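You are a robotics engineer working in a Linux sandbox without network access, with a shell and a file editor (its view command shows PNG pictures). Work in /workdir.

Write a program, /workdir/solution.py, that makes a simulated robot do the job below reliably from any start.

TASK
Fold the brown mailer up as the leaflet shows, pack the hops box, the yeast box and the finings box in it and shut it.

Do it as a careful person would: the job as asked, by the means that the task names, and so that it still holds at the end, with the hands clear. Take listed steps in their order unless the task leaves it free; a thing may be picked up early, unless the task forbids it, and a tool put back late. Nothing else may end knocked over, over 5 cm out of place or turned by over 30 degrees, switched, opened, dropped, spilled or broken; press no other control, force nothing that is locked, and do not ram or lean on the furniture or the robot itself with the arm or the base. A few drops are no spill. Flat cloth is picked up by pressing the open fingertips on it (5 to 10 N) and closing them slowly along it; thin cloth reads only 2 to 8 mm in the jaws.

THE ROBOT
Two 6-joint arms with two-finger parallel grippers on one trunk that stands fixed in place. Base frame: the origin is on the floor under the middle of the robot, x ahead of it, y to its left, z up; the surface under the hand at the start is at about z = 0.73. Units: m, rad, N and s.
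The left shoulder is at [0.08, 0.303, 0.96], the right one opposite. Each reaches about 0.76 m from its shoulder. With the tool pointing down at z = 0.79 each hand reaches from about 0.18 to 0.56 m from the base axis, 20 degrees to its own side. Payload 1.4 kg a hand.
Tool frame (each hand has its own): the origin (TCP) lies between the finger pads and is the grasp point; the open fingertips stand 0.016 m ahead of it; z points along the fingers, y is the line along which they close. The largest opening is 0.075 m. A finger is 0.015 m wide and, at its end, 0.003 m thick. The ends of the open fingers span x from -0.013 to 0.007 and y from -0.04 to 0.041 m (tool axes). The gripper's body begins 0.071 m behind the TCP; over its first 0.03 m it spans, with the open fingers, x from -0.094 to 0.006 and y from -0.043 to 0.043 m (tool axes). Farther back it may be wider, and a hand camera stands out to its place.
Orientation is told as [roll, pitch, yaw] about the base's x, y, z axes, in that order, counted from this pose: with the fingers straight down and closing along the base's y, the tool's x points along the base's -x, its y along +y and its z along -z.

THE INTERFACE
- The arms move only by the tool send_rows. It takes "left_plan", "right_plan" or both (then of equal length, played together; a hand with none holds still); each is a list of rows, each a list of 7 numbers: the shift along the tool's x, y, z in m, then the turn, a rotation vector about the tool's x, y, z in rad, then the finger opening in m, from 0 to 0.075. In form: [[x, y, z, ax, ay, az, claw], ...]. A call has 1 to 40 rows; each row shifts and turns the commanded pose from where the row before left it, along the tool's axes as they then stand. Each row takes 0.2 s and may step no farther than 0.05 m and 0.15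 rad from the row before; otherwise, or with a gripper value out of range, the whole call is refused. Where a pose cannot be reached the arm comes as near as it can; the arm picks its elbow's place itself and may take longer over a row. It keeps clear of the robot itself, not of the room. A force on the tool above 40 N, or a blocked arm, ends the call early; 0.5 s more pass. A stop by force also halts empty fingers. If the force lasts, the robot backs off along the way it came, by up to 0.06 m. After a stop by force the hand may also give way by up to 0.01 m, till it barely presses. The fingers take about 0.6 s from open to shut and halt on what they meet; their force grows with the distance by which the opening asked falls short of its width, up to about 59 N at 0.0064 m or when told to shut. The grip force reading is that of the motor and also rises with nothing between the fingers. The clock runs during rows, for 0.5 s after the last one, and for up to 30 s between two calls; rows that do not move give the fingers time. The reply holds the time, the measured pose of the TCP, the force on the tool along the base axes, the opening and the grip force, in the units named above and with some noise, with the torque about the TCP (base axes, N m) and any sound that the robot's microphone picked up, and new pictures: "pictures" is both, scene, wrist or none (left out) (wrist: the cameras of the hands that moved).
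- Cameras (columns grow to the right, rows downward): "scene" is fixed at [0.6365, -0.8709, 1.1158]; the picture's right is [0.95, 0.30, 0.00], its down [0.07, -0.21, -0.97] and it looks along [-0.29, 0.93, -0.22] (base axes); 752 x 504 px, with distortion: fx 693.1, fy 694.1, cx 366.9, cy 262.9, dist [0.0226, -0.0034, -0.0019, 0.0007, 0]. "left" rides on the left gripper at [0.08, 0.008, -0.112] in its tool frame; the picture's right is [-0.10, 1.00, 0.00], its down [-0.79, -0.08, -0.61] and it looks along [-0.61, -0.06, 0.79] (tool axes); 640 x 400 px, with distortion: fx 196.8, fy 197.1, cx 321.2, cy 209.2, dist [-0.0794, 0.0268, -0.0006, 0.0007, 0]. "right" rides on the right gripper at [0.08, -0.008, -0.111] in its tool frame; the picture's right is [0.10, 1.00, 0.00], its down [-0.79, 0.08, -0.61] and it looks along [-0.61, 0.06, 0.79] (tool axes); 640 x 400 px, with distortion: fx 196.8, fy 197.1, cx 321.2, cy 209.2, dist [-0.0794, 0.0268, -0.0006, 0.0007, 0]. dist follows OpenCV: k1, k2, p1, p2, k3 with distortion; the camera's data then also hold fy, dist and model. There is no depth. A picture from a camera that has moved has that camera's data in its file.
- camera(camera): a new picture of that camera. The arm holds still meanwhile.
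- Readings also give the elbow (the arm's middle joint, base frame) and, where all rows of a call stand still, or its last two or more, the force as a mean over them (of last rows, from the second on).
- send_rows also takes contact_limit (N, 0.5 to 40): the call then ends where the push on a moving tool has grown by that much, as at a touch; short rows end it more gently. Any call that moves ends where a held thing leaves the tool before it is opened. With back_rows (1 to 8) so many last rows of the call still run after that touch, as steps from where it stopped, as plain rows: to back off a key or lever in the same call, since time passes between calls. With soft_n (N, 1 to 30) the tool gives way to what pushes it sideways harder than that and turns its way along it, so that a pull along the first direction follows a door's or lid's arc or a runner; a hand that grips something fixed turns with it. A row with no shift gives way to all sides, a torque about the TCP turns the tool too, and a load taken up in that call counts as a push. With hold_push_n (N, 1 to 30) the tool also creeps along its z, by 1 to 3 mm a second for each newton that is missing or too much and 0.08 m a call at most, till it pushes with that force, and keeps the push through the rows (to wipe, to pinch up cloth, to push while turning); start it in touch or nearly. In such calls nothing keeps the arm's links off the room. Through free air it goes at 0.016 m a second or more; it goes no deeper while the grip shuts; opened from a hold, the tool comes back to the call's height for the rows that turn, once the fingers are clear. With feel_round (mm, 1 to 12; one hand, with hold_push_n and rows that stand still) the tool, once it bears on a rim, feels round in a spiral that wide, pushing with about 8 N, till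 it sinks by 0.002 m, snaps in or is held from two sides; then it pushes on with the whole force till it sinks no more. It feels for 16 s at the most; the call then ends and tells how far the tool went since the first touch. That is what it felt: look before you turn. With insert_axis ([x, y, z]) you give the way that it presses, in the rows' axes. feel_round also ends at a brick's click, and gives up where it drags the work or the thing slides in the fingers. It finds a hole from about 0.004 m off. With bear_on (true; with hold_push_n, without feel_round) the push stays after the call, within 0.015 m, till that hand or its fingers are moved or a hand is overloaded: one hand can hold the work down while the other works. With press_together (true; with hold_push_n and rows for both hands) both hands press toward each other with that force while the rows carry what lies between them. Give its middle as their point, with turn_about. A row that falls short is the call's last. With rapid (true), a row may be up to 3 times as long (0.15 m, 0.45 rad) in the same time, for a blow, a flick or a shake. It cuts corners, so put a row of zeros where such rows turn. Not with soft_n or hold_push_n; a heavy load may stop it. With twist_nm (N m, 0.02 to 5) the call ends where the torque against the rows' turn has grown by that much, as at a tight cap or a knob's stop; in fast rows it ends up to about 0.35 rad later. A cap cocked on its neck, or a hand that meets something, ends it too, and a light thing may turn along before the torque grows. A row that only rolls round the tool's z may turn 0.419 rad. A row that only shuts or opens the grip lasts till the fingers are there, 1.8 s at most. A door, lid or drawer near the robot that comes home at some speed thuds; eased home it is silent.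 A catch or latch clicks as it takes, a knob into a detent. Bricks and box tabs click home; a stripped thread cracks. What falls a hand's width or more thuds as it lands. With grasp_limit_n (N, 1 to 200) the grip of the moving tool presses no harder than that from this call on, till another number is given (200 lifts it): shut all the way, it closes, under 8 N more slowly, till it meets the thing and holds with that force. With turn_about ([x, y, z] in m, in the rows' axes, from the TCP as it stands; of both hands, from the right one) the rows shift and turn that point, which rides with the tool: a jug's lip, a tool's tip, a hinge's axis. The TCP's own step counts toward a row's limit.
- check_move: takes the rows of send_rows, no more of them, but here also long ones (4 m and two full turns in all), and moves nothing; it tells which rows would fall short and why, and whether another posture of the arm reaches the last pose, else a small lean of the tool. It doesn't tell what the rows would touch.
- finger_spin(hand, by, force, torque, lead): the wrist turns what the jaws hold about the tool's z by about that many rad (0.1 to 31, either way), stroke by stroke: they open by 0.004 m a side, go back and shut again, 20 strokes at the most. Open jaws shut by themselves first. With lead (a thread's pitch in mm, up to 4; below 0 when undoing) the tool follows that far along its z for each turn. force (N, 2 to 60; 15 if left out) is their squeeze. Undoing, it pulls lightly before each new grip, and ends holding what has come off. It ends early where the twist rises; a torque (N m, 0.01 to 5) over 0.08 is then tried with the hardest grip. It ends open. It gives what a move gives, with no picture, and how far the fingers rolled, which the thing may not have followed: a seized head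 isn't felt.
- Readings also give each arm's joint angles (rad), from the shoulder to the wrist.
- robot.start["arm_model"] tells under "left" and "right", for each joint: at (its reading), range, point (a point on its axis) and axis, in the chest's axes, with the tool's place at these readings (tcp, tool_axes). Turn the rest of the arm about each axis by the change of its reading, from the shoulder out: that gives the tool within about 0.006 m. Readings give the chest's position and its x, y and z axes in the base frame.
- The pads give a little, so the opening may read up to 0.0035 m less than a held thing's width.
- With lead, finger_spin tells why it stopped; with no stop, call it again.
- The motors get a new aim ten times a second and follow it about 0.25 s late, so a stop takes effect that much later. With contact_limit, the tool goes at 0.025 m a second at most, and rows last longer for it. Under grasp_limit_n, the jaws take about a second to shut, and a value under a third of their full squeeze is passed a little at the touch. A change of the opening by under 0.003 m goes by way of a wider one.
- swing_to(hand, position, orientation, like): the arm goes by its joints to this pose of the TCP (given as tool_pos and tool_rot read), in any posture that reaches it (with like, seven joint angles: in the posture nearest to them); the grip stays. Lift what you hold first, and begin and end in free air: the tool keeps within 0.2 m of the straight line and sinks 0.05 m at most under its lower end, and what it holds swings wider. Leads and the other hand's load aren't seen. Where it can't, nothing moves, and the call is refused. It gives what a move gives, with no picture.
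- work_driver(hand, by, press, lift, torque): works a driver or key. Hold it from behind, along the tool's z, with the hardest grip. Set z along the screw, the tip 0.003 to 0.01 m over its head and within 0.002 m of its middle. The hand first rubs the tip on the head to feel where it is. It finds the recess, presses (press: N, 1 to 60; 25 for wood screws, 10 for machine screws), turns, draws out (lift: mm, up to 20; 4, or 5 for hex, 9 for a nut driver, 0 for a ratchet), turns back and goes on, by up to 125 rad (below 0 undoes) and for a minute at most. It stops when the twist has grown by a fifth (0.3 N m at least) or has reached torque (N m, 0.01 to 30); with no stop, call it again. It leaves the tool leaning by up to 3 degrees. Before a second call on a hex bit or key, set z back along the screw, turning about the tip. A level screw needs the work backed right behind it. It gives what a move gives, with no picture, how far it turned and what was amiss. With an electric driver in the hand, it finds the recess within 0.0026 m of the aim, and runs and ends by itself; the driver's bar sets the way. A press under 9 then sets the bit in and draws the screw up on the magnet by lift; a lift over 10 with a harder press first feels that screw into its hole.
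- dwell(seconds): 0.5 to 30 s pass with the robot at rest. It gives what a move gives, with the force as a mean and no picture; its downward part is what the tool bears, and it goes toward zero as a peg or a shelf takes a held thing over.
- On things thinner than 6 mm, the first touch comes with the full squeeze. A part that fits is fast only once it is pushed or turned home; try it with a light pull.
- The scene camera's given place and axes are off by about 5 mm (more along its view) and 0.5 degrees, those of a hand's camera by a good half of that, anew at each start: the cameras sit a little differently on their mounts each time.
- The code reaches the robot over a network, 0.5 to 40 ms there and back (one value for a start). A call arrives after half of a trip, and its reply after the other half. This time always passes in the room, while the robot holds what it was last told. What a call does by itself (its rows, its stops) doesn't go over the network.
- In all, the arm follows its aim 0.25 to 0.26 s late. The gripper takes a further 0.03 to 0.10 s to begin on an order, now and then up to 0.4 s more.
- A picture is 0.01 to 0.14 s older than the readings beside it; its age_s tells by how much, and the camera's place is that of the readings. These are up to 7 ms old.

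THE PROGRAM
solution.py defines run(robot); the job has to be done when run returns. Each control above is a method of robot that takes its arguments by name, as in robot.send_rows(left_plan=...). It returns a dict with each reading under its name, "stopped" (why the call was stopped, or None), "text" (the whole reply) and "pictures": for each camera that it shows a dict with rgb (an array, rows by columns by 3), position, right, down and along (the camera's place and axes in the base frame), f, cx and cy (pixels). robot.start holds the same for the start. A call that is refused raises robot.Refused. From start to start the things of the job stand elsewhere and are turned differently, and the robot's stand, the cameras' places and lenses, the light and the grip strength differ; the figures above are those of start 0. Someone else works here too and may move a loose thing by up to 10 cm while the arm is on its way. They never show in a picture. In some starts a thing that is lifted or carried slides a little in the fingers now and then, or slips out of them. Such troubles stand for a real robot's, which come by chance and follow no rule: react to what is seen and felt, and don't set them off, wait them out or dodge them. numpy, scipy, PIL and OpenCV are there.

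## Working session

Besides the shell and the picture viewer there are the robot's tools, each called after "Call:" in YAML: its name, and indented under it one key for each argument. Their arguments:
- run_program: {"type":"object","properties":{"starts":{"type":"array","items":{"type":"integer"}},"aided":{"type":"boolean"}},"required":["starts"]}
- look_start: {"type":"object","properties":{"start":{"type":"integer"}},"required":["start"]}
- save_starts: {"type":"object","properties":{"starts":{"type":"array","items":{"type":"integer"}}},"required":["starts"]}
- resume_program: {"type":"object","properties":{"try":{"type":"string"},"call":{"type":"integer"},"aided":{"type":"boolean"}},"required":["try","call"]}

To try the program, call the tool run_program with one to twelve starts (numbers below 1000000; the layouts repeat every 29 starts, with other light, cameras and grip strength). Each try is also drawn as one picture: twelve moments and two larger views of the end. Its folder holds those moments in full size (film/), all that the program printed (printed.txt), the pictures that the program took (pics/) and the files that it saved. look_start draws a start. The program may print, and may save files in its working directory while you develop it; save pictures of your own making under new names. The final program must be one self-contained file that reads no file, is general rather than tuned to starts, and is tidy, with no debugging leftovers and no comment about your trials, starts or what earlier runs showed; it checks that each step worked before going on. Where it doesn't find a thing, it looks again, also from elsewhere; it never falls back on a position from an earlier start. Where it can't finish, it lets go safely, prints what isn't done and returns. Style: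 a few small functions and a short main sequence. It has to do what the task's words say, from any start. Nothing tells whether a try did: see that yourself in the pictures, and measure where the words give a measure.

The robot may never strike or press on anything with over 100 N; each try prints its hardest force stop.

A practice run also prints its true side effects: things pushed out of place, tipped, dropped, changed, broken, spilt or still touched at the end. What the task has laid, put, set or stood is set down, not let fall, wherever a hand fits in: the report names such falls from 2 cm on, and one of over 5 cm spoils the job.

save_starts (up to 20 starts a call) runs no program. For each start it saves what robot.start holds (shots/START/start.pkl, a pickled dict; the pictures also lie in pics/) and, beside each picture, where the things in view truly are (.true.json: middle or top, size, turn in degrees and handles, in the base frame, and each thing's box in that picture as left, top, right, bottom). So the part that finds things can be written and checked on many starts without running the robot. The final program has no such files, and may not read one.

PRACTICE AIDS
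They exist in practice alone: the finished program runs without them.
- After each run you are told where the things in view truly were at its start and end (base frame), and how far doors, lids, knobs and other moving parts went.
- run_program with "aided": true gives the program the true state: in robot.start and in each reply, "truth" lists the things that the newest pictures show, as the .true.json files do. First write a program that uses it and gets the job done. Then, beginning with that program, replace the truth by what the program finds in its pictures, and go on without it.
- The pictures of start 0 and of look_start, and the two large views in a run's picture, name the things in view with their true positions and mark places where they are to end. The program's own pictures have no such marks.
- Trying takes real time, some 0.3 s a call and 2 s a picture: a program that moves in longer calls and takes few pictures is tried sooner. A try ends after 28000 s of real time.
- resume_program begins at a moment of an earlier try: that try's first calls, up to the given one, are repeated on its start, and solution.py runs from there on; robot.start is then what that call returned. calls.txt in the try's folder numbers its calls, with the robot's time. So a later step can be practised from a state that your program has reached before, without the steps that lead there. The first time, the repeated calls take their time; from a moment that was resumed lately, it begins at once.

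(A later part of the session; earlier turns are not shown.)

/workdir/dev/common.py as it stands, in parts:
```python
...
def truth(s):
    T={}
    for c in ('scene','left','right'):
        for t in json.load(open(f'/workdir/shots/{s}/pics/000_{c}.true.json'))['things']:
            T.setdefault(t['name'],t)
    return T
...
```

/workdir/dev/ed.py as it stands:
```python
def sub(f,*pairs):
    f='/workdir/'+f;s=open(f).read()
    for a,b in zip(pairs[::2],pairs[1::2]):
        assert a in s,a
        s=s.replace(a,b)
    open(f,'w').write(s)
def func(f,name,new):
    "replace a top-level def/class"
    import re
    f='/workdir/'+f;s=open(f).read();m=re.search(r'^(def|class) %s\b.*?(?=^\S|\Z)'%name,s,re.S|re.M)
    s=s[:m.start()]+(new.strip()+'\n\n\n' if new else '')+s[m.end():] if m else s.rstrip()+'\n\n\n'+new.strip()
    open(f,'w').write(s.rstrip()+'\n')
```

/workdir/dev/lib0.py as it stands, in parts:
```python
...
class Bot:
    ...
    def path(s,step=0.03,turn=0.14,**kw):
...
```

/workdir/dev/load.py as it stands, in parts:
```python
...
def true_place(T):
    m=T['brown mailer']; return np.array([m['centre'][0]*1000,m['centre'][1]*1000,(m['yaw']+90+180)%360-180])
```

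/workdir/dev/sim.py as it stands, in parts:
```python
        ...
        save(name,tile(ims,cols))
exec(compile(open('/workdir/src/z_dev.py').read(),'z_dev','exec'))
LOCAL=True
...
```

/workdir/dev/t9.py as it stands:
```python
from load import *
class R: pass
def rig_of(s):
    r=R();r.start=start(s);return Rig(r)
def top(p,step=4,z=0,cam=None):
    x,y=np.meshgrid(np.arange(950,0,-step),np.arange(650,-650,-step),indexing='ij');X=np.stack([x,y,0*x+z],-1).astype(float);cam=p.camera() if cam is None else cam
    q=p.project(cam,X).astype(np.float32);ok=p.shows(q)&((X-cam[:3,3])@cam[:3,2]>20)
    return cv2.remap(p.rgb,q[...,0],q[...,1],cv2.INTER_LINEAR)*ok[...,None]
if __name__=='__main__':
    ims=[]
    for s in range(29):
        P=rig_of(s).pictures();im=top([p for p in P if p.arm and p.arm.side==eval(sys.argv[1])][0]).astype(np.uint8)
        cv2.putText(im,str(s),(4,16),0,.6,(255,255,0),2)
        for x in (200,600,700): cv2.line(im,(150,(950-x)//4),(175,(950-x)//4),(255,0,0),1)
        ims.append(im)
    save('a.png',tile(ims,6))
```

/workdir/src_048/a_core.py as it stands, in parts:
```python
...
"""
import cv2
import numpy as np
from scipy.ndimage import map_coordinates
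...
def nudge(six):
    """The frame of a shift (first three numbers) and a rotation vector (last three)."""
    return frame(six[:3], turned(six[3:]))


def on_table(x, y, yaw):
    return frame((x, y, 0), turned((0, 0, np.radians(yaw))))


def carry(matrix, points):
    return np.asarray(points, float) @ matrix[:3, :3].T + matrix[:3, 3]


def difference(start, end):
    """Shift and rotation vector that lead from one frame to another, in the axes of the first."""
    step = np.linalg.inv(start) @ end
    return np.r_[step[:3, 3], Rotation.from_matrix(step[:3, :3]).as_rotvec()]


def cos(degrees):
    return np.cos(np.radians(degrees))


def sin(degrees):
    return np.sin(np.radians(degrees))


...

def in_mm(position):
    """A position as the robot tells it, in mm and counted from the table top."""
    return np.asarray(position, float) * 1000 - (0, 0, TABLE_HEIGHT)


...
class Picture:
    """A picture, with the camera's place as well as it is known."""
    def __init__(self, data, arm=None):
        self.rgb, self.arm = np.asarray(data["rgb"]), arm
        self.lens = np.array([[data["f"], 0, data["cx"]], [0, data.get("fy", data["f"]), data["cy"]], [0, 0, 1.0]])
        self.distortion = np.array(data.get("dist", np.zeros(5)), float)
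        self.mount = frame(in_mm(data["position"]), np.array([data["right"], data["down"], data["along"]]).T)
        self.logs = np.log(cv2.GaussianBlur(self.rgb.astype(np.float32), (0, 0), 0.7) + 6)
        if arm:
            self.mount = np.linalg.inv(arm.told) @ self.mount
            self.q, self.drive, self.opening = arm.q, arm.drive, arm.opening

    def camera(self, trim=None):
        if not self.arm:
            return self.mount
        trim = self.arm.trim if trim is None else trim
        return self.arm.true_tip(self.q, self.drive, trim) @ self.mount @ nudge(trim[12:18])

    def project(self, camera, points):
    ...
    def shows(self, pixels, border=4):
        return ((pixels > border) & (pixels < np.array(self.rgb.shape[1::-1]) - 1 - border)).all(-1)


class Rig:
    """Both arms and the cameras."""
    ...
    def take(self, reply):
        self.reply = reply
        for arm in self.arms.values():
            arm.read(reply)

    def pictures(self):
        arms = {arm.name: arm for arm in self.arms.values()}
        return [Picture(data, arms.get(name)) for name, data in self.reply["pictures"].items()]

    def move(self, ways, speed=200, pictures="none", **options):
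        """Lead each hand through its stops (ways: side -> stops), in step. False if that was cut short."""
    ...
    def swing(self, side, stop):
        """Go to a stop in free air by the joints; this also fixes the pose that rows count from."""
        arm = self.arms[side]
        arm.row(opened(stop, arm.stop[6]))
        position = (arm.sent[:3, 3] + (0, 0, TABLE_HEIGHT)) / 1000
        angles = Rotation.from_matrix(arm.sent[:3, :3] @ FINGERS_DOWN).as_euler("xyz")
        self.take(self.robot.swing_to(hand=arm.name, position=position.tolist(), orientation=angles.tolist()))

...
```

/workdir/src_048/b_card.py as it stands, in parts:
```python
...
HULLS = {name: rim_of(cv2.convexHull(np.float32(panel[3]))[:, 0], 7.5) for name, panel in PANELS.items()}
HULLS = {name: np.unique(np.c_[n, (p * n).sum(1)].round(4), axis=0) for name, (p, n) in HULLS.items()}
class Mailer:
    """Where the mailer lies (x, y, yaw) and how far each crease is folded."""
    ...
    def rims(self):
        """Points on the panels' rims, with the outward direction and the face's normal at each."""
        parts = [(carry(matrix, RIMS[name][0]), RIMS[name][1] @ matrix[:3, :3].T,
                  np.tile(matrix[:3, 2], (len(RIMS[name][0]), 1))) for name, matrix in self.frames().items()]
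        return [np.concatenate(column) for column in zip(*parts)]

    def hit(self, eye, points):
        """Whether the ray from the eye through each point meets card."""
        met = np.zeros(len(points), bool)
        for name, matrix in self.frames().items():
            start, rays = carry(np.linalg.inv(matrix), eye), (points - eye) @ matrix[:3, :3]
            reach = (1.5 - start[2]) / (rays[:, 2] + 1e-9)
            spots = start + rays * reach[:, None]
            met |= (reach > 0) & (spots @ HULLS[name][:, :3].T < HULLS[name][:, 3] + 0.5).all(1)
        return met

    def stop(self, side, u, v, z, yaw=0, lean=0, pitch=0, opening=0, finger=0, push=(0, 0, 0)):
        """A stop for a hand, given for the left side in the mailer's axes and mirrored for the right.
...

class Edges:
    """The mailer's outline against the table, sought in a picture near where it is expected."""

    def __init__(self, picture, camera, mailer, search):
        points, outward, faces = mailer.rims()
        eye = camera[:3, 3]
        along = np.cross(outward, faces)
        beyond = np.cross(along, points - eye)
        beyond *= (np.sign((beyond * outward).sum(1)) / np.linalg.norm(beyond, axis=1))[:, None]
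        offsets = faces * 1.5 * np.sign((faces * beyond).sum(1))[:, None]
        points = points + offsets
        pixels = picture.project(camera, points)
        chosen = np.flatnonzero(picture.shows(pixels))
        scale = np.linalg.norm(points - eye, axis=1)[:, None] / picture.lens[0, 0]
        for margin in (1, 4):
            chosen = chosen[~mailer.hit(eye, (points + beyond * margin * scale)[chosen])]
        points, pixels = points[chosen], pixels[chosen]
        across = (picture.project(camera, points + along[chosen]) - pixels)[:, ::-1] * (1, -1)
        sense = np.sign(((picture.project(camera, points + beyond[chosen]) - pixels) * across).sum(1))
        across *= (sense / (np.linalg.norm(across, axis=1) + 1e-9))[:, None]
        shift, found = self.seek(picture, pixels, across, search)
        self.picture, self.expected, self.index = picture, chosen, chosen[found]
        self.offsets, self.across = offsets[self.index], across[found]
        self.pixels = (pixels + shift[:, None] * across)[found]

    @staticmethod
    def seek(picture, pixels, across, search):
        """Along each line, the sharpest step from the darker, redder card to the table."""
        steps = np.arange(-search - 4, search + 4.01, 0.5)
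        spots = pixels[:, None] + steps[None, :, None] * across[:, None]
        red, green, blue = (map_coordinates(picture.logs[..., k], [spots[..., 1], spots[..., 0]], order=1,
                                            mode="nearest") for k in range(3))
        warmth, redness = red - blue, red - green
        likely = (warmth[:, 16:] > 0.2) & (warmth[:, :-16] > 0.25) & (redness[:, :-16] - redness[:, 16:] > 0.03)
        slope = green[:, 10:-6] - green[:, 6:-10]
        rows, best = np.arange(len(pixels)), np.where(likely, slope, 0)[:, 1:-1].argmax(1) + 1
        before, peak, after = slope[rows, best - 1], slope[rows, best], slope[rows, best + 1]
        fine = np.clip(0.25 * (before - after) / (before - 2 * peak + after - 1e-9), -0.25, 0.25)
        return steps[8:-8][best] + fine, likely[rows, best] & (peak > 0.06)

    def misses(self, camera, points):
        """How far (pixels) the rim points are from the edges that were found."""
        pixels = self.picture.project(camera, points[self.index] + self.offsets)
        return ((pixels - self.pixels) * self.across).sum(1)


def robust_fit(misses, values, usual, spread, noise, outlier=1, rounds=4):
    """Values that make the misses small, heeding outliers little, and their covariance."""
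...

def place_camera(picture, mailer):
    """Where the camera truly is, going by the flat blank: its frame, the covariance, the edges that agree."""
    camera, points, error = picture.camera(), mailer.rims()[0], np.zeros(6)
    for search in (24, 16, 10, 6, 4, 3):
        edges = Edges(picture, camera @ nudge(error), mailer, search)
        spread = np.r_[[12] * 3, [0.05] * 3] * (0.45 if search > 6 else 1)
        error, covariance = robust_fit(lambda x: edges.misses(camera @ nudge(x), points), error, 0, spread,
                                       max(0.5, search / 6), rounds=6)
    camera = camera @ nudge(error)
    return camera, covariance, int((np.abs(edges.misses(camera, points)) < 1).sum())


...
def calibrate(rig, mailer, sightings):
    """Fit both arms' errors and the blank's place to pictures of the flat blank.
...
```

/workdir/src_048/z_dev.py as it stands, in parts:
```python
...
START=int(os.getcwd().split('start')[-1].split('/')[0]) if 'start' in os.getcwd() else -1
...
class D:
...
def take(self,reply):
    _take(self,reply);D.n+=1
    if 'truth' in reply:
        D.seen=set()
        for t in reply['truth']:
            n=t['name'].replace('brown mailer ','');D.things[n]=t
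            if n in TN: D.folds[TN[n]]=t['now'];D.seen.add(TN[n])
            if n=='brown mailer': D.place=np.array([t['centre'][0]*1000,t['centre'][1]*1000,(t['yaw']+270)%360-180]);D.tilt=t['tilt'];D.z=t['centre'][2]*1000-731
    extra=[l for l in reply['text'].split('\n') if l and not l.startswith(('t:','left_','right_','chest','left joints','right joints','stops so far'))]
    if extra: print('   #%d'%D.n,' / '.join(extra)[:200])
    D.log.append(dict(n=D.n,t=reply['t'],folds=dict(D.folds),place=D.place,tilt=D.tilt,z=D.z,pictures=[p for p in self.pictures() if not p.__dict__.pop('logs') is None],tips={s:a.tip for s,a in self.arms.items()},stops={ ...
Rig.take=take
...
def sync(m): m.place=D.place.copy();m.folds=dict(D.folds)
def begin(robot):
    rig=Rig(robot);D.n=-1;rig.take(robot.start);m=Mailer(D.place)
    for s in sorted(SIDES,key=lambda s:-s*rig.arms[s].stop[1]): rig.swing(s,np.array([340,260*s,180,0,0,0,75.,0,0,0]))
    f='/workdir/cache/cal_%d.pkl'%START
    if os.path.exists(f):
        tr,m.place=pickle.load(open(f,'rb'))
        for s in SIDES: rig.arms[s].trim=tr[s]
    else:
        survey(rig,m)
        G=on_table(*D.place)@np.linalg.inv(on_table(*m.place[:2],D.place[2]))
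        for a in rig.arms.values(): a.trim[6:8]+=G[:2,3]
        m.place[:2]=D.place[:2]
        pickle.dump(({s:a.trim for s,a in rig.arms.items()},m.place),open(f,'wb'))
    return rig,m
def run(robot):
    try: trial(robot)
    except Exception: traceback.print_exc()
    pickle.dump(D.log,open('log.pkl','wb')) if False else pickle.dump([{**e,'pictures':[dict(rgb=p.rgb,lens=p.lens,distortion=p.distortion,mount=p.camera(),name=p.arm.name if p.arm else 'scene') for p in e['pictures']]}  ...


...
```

```bash
cd /workdir/dev && python - <<'E'
from ed import *
sub('src/b_card.py','''    def hit(self, eye, points):
        """Whether the ray from the eye through each point meets card."""
        met = np.zeros(len(points), bool)
''','''    def hit(self, eye, points):
        """How far beyond each point the ray from the eye first meets card."""
        nearest = np.full(len(points), np.inf)
''','''            met |= (reach > 0) & (spots @ HULLS[name][:, :3].T < HULLS[name][:, 3] + 0.5).all(1)
        return met
''','''            met = (reach > 0) & (spots @ HULLS[name][:, :3].T < HULLS[name][:, 3] + 0.5).all(1)
            nearest[met] = np.minimum(nearest, reach)[met]
        return (nearest - 1) * np.linalg.norm(points - eye, axis=1)
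''')
func('src/b_card.py','Edges','''
class Edges:
    """The edges in a picture that may have card behind them, sorted by the way they face."""

    def __init__(self, picture):
        slope = np.stack([cv2.Sobel(picture.logs[..., 1], -1, *order) for order in ((1, 0), (0, 1))]) / 8
        size = np.hypot(*slope)
        least = 1000 * max(0.016, 2.2 * np.percentile(size, 35))
        y, x = np.nonzero(cv2.Canny(*np.int16(slope * 1000), least, 1.8 * least, L2gradient=True))
        pixels, facing = np.c_[x, y], (slope[:, y, x] / size[y, x]).T
        before, after = sample(size, pixels - facing), sample(size, pixels + facing)
        spots = pixels + facing * np.clip((after - before) / (4 * size[y, x] - 2 * (before + after) + 1e-9), -0.7, 0.7)[:, None]
        dark, light = (sample(picture.logs, spots + step * facing) @ [[1, 1], [0, -1], [-1, 0]] for step in (-2.5, 2.5))
        warm = dark[:, 0] > 0.22
        likely = np.r_[warm, warm & (light[:, 0] > 0.22) & (light[:, 1] > dark[:, 1] - 0.035)]
        pixels, self.spots, facing = np.r_[pixels, pixels][likely], np.r_[spots, spots][likely], np.r_[facing, -facing][likely]
        self.nearest = np.zeros((16, *size.shape), np.int32)
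        for k, nearest in enumerate(self.nearest):
            members = np.flatnonzero(facing @ (cos(22.5 * k), sin(22.5 * k)) > cos(24))
            index = np.full(size.shape, -1)
            index[0, 0], index[pixels[members, 1], pixels[members, 0]] = 0, members
            labels = cv2.distanceTransformWithLabels(np.uint8(index < 0), cv2.DIST_L2, 5, labelType=cv2.DIST_LABEL_PIXEL)[1]
            nearest[:] = index[index >= 0][labels - 1]

    def near(self, pixels, facing):
        """For each pixel, the nearest edge that faces the same way."""
        way = np.round(np.arctan2(facing[..., 1], facing[..., 0]) * 8 / np.pi).astype(int)
        x, y = np.moveaxis(np.clip(pixels + 0.5, 0, np.array(self.nearest.shape[:0:-1]) - 1).astype(int), -1, 0)
        return self.spots[self.nearest[way, y, x]]


class Outline:
    """The rims of the card that should show in a picture, each paired with the nearest edge in it."""

    def __init__(self, picture, camera, mailer):
        points, outward, faces = mailer.rims()
        eye = camera[:3, 3]
        along = np.cross(outward, faces)
        beyond = np.cross(along, points - eye)
        beyond *= (np.sign((beyond * outward).sum(1)) / np.linalg.norm(beyond, axis=1))[:, None]
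        along *= np.sign((np.cross(beyond, along) * (points - eye)).sum(1))[:, None]
        offsets = faces * 1.5 * np.sign((faces * beyond).sum(1))[:, None]
        points = points + offsets
        index = np.flatnonzero(picture.shows(picture.project(camera, points)))
        for margin in (1.5, 5):
            index = index[mailer.hit(eye, (points + beyond * margin)[index]) > 12]
        self.picture, self.index, self.offsets = picture, index, offsets[index]
        self.ends = np.array([points[index], (points + along)[index]])
        self.facing, self.found, self.gaps = self.pair(camera, self.ends)

    def pair(self, camera, ends):
        """For short pieces of rim: the way they face in the picture, the nearest edges and how far off those are."""
        pixels, onward = self.picture.project(camera, ends)
        facing = (onward - pixels)[..., ::-1] * (1, -1)
        facing /= np.linalg.norm(facing, axis=-1, keepdims=True) + 1e-9
        found = self.picture.edges.near(pixels, facing)
        return facing, found, np.linalg.norm(found - pixels, axis=-1)

    def misses(self, camera, points, within):
        """How far (pixels) the rim points are from their edges, leaving out those that found none near by."""
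        pixels = self.picture.project(camera, points[self.index] + self.offsets)
        return ((pixels - self.found) * self.facing).sum(1)[self.gaps < within]
''')
func('src/b_card.py','place_camera','''
def search(pictures, mailer, reach, swing, step=10):
    """Move the mailer to the place, within so many mm and degrees, where its outline best fits the pictures."""
    outlines = [Outline(picture, picture.camera(), mailer) for picture in pictures]
    steps = np.arange(-reach, reach + 1, step)
    shifts = np.stack(np.meshgrid(steps, steps, 0), -1).reshape(-1, 3)
    places, scores = [], []
    for turn in np.arange(-swing, swing + 0.1, step * 0.4):
        motion = on_table(*(mailer.place + (0, 0, turn))) @ np.linalg.inv(on_table(*mailer.place))
        gaps = [outline.pair(outline.picture.camera(), carry(motion, outline.ends[:, None, ::2]) + shifts[:, None])[2]
                for outline in outlines]
        places.extend(mailer.place + shifts + (0, 0, turn))
        scores.extend((1 / (1 + (np.hstack(gaps) / (0.45 * step)) ** 2)).sum(1))
    mailer.place = places[np.argmax(scores)]


def place_camera(picture, mailer):
    """Where the camera truly is, going by the flat blank: its frame, the covariance, the edges that agree."""
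    camera, points, error = picture.camera(), mailer.rims()[0], np.zeros(6)
    for within in (24, 20, 16, 12, 8, 5, 3, 2):
        outline = Outline(picture, camera @ nudge(error), mailer)
        spread = np.r_[[12] * 3, [0.05] * 3] * (0.45 if within > 6 else 1)
        error, covariance = robust_fit(lambda x: outline.misses(camera @ nudge(x), points, within), error, 0, spread,
                                       max(0.5, within / 6))
    return camera @ nudge(error), covariance, int((outline.gaps < 1.2).sum())
''')
sub('src/a_core.py','''def in_mm(''','''def sample(image, spots):
    """The values of an image at these spots (column, row)."""
    if image.ndim == 3:
        return np.stack([sample(layer, spots) for layer in np.moveaxis(image, 2, 0)], -1)
    return map_coordinates(image, [spots[..., 1], spots[..., 0]], order=1, mode="nearest")


def in_mm(''','''    def camera(self, trim=None):''','''    @cached_property
    def edges(self):
        return Edges(self)

    def camera(self, trim=None):''','import cv2\n','from functools import cached_property\n\nimport cv2\n')
E
cat > t13.py <<'E'
from t9 import *
def draw(p,cam,m,sc=1):
    o=Outline(p,cam,m);im=cv2.resize(p.rgb,None,fx=sc,fy=sc,interpolation=cv2.INTER_CUBIC)
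    for q,g in zip(p.project(cam,o.ends[0]),o.gaps): cv2.circle(im,tuple(np.int32(((q+.5)*sc-.5)*16)),12,(0,255,0) if g<1.2 else (255,0,0),-1,cv2.LINE_AA,4)
    return im
if __name__=='__main__':
  for s in range(29):
    T=truth(s);rig=rig_of(s);out=[]
    for p in rig.pictures():
        t=time.time();m=Mailer((340,0,0));search([p],m,210,54,15);cam,_,n=place_camera(p,m);n0=place_camera(p,Mailer(true_place(T)))[2]
        out.append('%s %14s %3d/%3d'%(p.arm.name[0] if p.arm else 's',(m.place-true_place(T)).astype(int),n,n0))
    print(s,' | '.join(out),'%.1fs'%(time.time()-t))
E
python t13.py
```

```text
0 s     [15 -1 -1] 254/250 | r  [ 90 -16  -1]  76/175 | l  [ 15 -16   5] 227/228 0.8s
1 s     [ 8 32  0] 293/320 | r  [  8 -13   0] 262/262 | l     [-7  2  0] 275/275 0.6s
2 s     [ 3  9 -1] 293/293 | r  [168 249  35]  38/186 | l  [ 18 -21   5] 226/228 0.6s
3 s  [  6 -11   1] 209/214 | r        [6 4 1] 250/250 | l        [6 4 1] 273/273 0.7s
4 s        [0 1 1] 308/307 | r     [30  1 -5] 271/271 | l  [-15 -14   1] 235/234 0.7s
5 s     [-1  1  0] 224/216 | r  [-31  16   0] 132/134 | l     [-1  1  0] 207/207 0.6s
6 s  [ 24 -28   2] 299/308 | r        [9 2 2] 266/266 | l  [-21   2   2] 256/256 0.7s
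7 s  [ -6 -18  -1] 259/264 | r  [219 -63  65]  54/194 | l  [204  -3  -1]  49/193 0.7s
8 s  [ -5 -33   1] 290/307 | r  [-35  12   1] 176/177 | l     [-5 27 -5] 217/217 0.6s
9 s  [  7 -12   3] 302/305 | r  [ -8 -12   3] 259/259 | l  [  7 -12  -3] 267/267 0.6s
10 s     [-6  4  0] 299/299 | r     [24  4  0] 220/221 | l  [ -6 -11   6] 215/216 0.6s
11 s  [  0 -17   2] 281/291 | r  [-15  13  -4] 197/197 | l     [15 -2 -4] 201/202 0.6s
12 s  [-15  10  -1] 223/224 | r     [ 0 10 -1] 204/204 | l     [ 0 40 -1] 210/209 0.6s
13 s     [-7  1 -1] 308/282 | r  [ -7 -29  -1] 265/265 | l        [8 1 5] 256/256 0.6s
14 s     [-6  8 -1] 259/259 | r     [24  8 -1] 265/266 | l  [  9 -22  -1] 252/253 0.7s
15 s     [-4 16  0] 301/305 | r     [-4  1  0] 221/221 | l  [-19  16   0] 220/221 0.6s
16 s     [-6 -6 -3] 220/224 | r  [ 24 -21  -3] 234/234 | l     [-6 24 -3] 254/256 0.7s
17 s  [ -8 -11   0] 290/291 | r  [ -8 -11   0] 263/263 | l     [-8 19  0] 231/233 0.6s
18 s  [-12 -21  -2] 267/247 | r     [ 3  9 -2] 222/222 | l     [ 3 24 -2] 235/233 0.7s
19 s     [10  2 -2] 268/290 | r     [10  2  4] 225/225 | l     [10  2 -2] 266/266 0.6s
20 s     [ 3 -6 -1] 278/286 | r  [-27  -6   5] 233/232 | l  [-27  24  -1] 235/235 0.6s
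21 s  [  8 -20   2] 170/170 | r     [-7 -5  8] 223/223 | l     [ 8 10 -4] 229/229 0.7s
22 s     [ 0  7 -1] 291/310 | r  [  0 -23  -1] 276/276 | l  [-15  22  -7] 248/247 0.6s
23 s     [16 24 -3] 221/232 | r     [ 1  9 -3] 270/269 | l     [ 1  9 -3] 230/230 0.6s
24 s  [ 10 -10   0] 246/236 | r  [160 110   0]  84/182 | l     [-5  5  6] 276/277 0.6s
25 s     [-2 -4  1] 307/307 | r     [-2 -4  1] 267/267 | l  [ 13 -19   1] 247/246 0.6s
26 s     [-7  1  0] 211/223 | r  [ -7 -14   0] 202/202 | l  [ -7 -14   0] 219/219 0.6s
27 s     [-2 -7  3] 254/253 | r  [268  38   3]  88/207 | l  [ 13 -22  -3] 245/245 0.6s
28 s     [-4 14  0] 245/242 | r  [236  14  -6]  75/238 | l  [-19  -1  -6] 259/260 0.6s
```

```bash
cd /workdir/runs && for r in *; do n=$(ls $r/pics 2>/dev/null| grep -c png); echo -n "$r:$n$([ -f $r/log.pkl ] && echo L) "; done; ls ../cache | grep cal; df -h /workdir | tail -1; free -g | head -2
```

```text
003_start8:14L 004_start6:15L 005_start6:15L 006_start6:6L 007_start6:8L 008_start6:8L 009_start6:6L 010_start6:8L 011_start6:3L 012_start6:0L 013_start4:39L 013_start9:39L 014_start122:23L 014_start151:23L 014_start35:23L 014_start6:23L 014_start64:23L 014_start93:23L 015_start6:3L 016_start6:6L 017_start6:3L 018_start6:3L 019_start6:3L 020_start6:3L 021_start6:19L 022_start6:5L 023_start6:4L 024_start6:6L 025_start6:3L 026_start6:3L 027_start6:6L 028_start6:13L 029_start6:15L 030_start6:5L 031_start6:9L 032_start6:8L 033_start6:17L 034_start6:14L 035_start6:25L 036_start6:21L 037_start6:8L 038_start6:41L 039_start6:56L 040_start6:29L 041_start6:32L 042_start6:20L 043_start6:44L 044_start6:62L 045_start6:21L 046_start6:23L 047_start6:19L 048_start6:29L cal_122.pkl
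cal_151.pkl
cal_35.pkl
cal_6.pkl
cal_64.pkl
cal_93.pkl
/dev/vda        252G  2.8G   79G   4% /
               total        used        free      shared  buff/cache   available
Mem:               3           0           3           0           0           3
```

```bash
cd /workdir && cat > src/c_survey.py <<'E'


# Views of the flat blank: a sideways shift of both hands, then x, y, z, yaw, lean and pitch of the left one.
SURVEY = ((0, -10, 190, 220, -35, 0, -15), (0, -30, 170, 170, 0, -10, 0), (-80, 20, 140, 90, -80, 0, -25),
          (-90, 60, 140, 130, -40, -20, -20), (-70, -30, 140, 80, 20, -30, 0), (0, 30, 150, 70, -90, 10, 0),
          (80, 80, 150, 90, 0, -25, -15), (90, -20, 140, 130, -70, -15, -10), (70, 40, 140, 80, -20, 0, 8),
          (0, -20, 150, 70, 10, -5, -25), (0, 50, 170, 150, -60, 15, 5), (0, 160, 170, 180, -70, 0, -20),
          (0, 150, 270, 190, 0, 0, -25), (0, 0, 330, 190, 0, 0, -5))


def sight_blank(picture, mailer):
    """The sighting of the flat blank in a picture; it is sought all over the table if it is not where expected."""
    mailer = Mailer(mailer.place)
    for _ in range(2):
        camera, covariance, agreeing = place_camera(picture, mailer)
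        D.agree.append(agreeing)
        if agreeing > 110:
            return picture, np.linalg.inv(on_table(*mailer.place)) @ camera, covariance
        search([picture], mailer, 210, 54, 15)
    return None


def survey(rig):
    """Look at the flat blank from many postures, to learn where it lies and where the hands truly are."""
    mailer, pictures, sightings = Mailer((340, 0, 0)), [], []
    for shift, u, v, z, *angles in SURVEY:
        anchor = Mailer((np.clip(mailer.place[0], 330, 360), np.clip(mailer.place[1], -50, 50), 0))
        stops = {side: anchor.stop(side, u, v + shift * side, z, *angles, opening=75) for side in SIDES}
        rig.move({side: [stop] * 2 for side, stop in stops.items()}, pictures="wrist")
        pictures += rig.pictures()
        sightings += filter(None, (sight_blank(picture, mailer) for picture in pictures[-2:]))
        if 0 < len(sightings) < 6:
            calibrate(rig, mailer, sightings)
    print(len(sightings), round(calibrate(rig, mailer, sightings), 2), D.agree)
    return mailer, pictures
E
cd dev && python - <<'E'
from ed import *
sub('src/z_dev.py','log=[];','agree=[];log=[];')
func('src/z_dev.py','begin','''
def begin(robot):
    rig=Rig(robot);D.n=-1;rig.take(robot.start);m=Mailer(D.place)
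    for s in sorted(SIDES,key=lambda s:-s*rig.arms[s].stop[1]): rig.swing(s,np.array([340,260*s,200,0,0,-10,75.,0,0,0]))
    f='/workdir/cache/cal2_%d.pkl'%START
    if os.path.exists(f):
        tr,m.place,P=pickle.load(open(f,'rb'));D.survey=[thaw(p) for p in P]
        for s in SIDES: rig.arms[s].trim=tr[s]
    else:
        m,D.survey=survey(rig);print('gauge',m.place-D.place)
        G=on_table(*D.place)@np.linalg.inv(on_table(*m.place))
        for a in rig.arms.values(): a.trim[6:12]=difference(a.foot,G@a.foot@nudge(a.trim[6:12]))
        m.place=D.place.copy()
        pickle.dump(({s:a.trim for s,a in rig.arms.items()},m.place,[freeze(p) for p in D.survey]),open(f,'wb'))
    return rig,m
def freeze(p): return dict(rgb=p.rgb,lens=p.lens,distortion=p.distortion,mount=p.camera(),name=p.arm.name if p.arm else 'scene')
def thaw(d):
    p=Picture.__new__(Picture);p.__dict__.update(d,arm=None);return p
''')
sub('src/z_dev.py',"pictures=[p for p in self.pictures() if not p.__dict__.pop('logs') is None]","pictures=self.pictures()",
"pickle.dump(D.log,open('log.pkl','wb')) if False else pickle.dump([{**e,'pictures':[dict(rgb=p.rgb,lens=p.lens,distortion=p.distortion,mount=p.camera(),name=p.arm.name if p.arm else 'scene') for p in e['pictures']]} for e in D.log],open('log.pkl','wb'))",
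"pickle.dump([{**e,'pictures':[freeze(p) for p in e['pictures']]} for e in D.log],open('log.pkl','wb'))")
sub('src/a_core.py','''        self.logs = np.log(cv2.GaussianBlur(self.rgb.astype(np.float32), (0, 0), 0.7) + 6)
''','','''    @cached_property
    def edges''','''    @cached_property
    def logs(self):
        return np.log(cv2.GaussianBlur(self.rgb.astype(np.float32), (0, 0), 0.7) + 6)

    @cached_property
    def edges''')
sub('src/b_card.py','np.zeros((16, *size.shape), np.int32)','np.zeros((16, *size.shape), np.min_scalar_type(len(pixels)))')
E
cat > x20.py <<'E'
def trial(robot):
    begin(robot)
E
cd .. && ./mk x20
```

```text
(no output)
```

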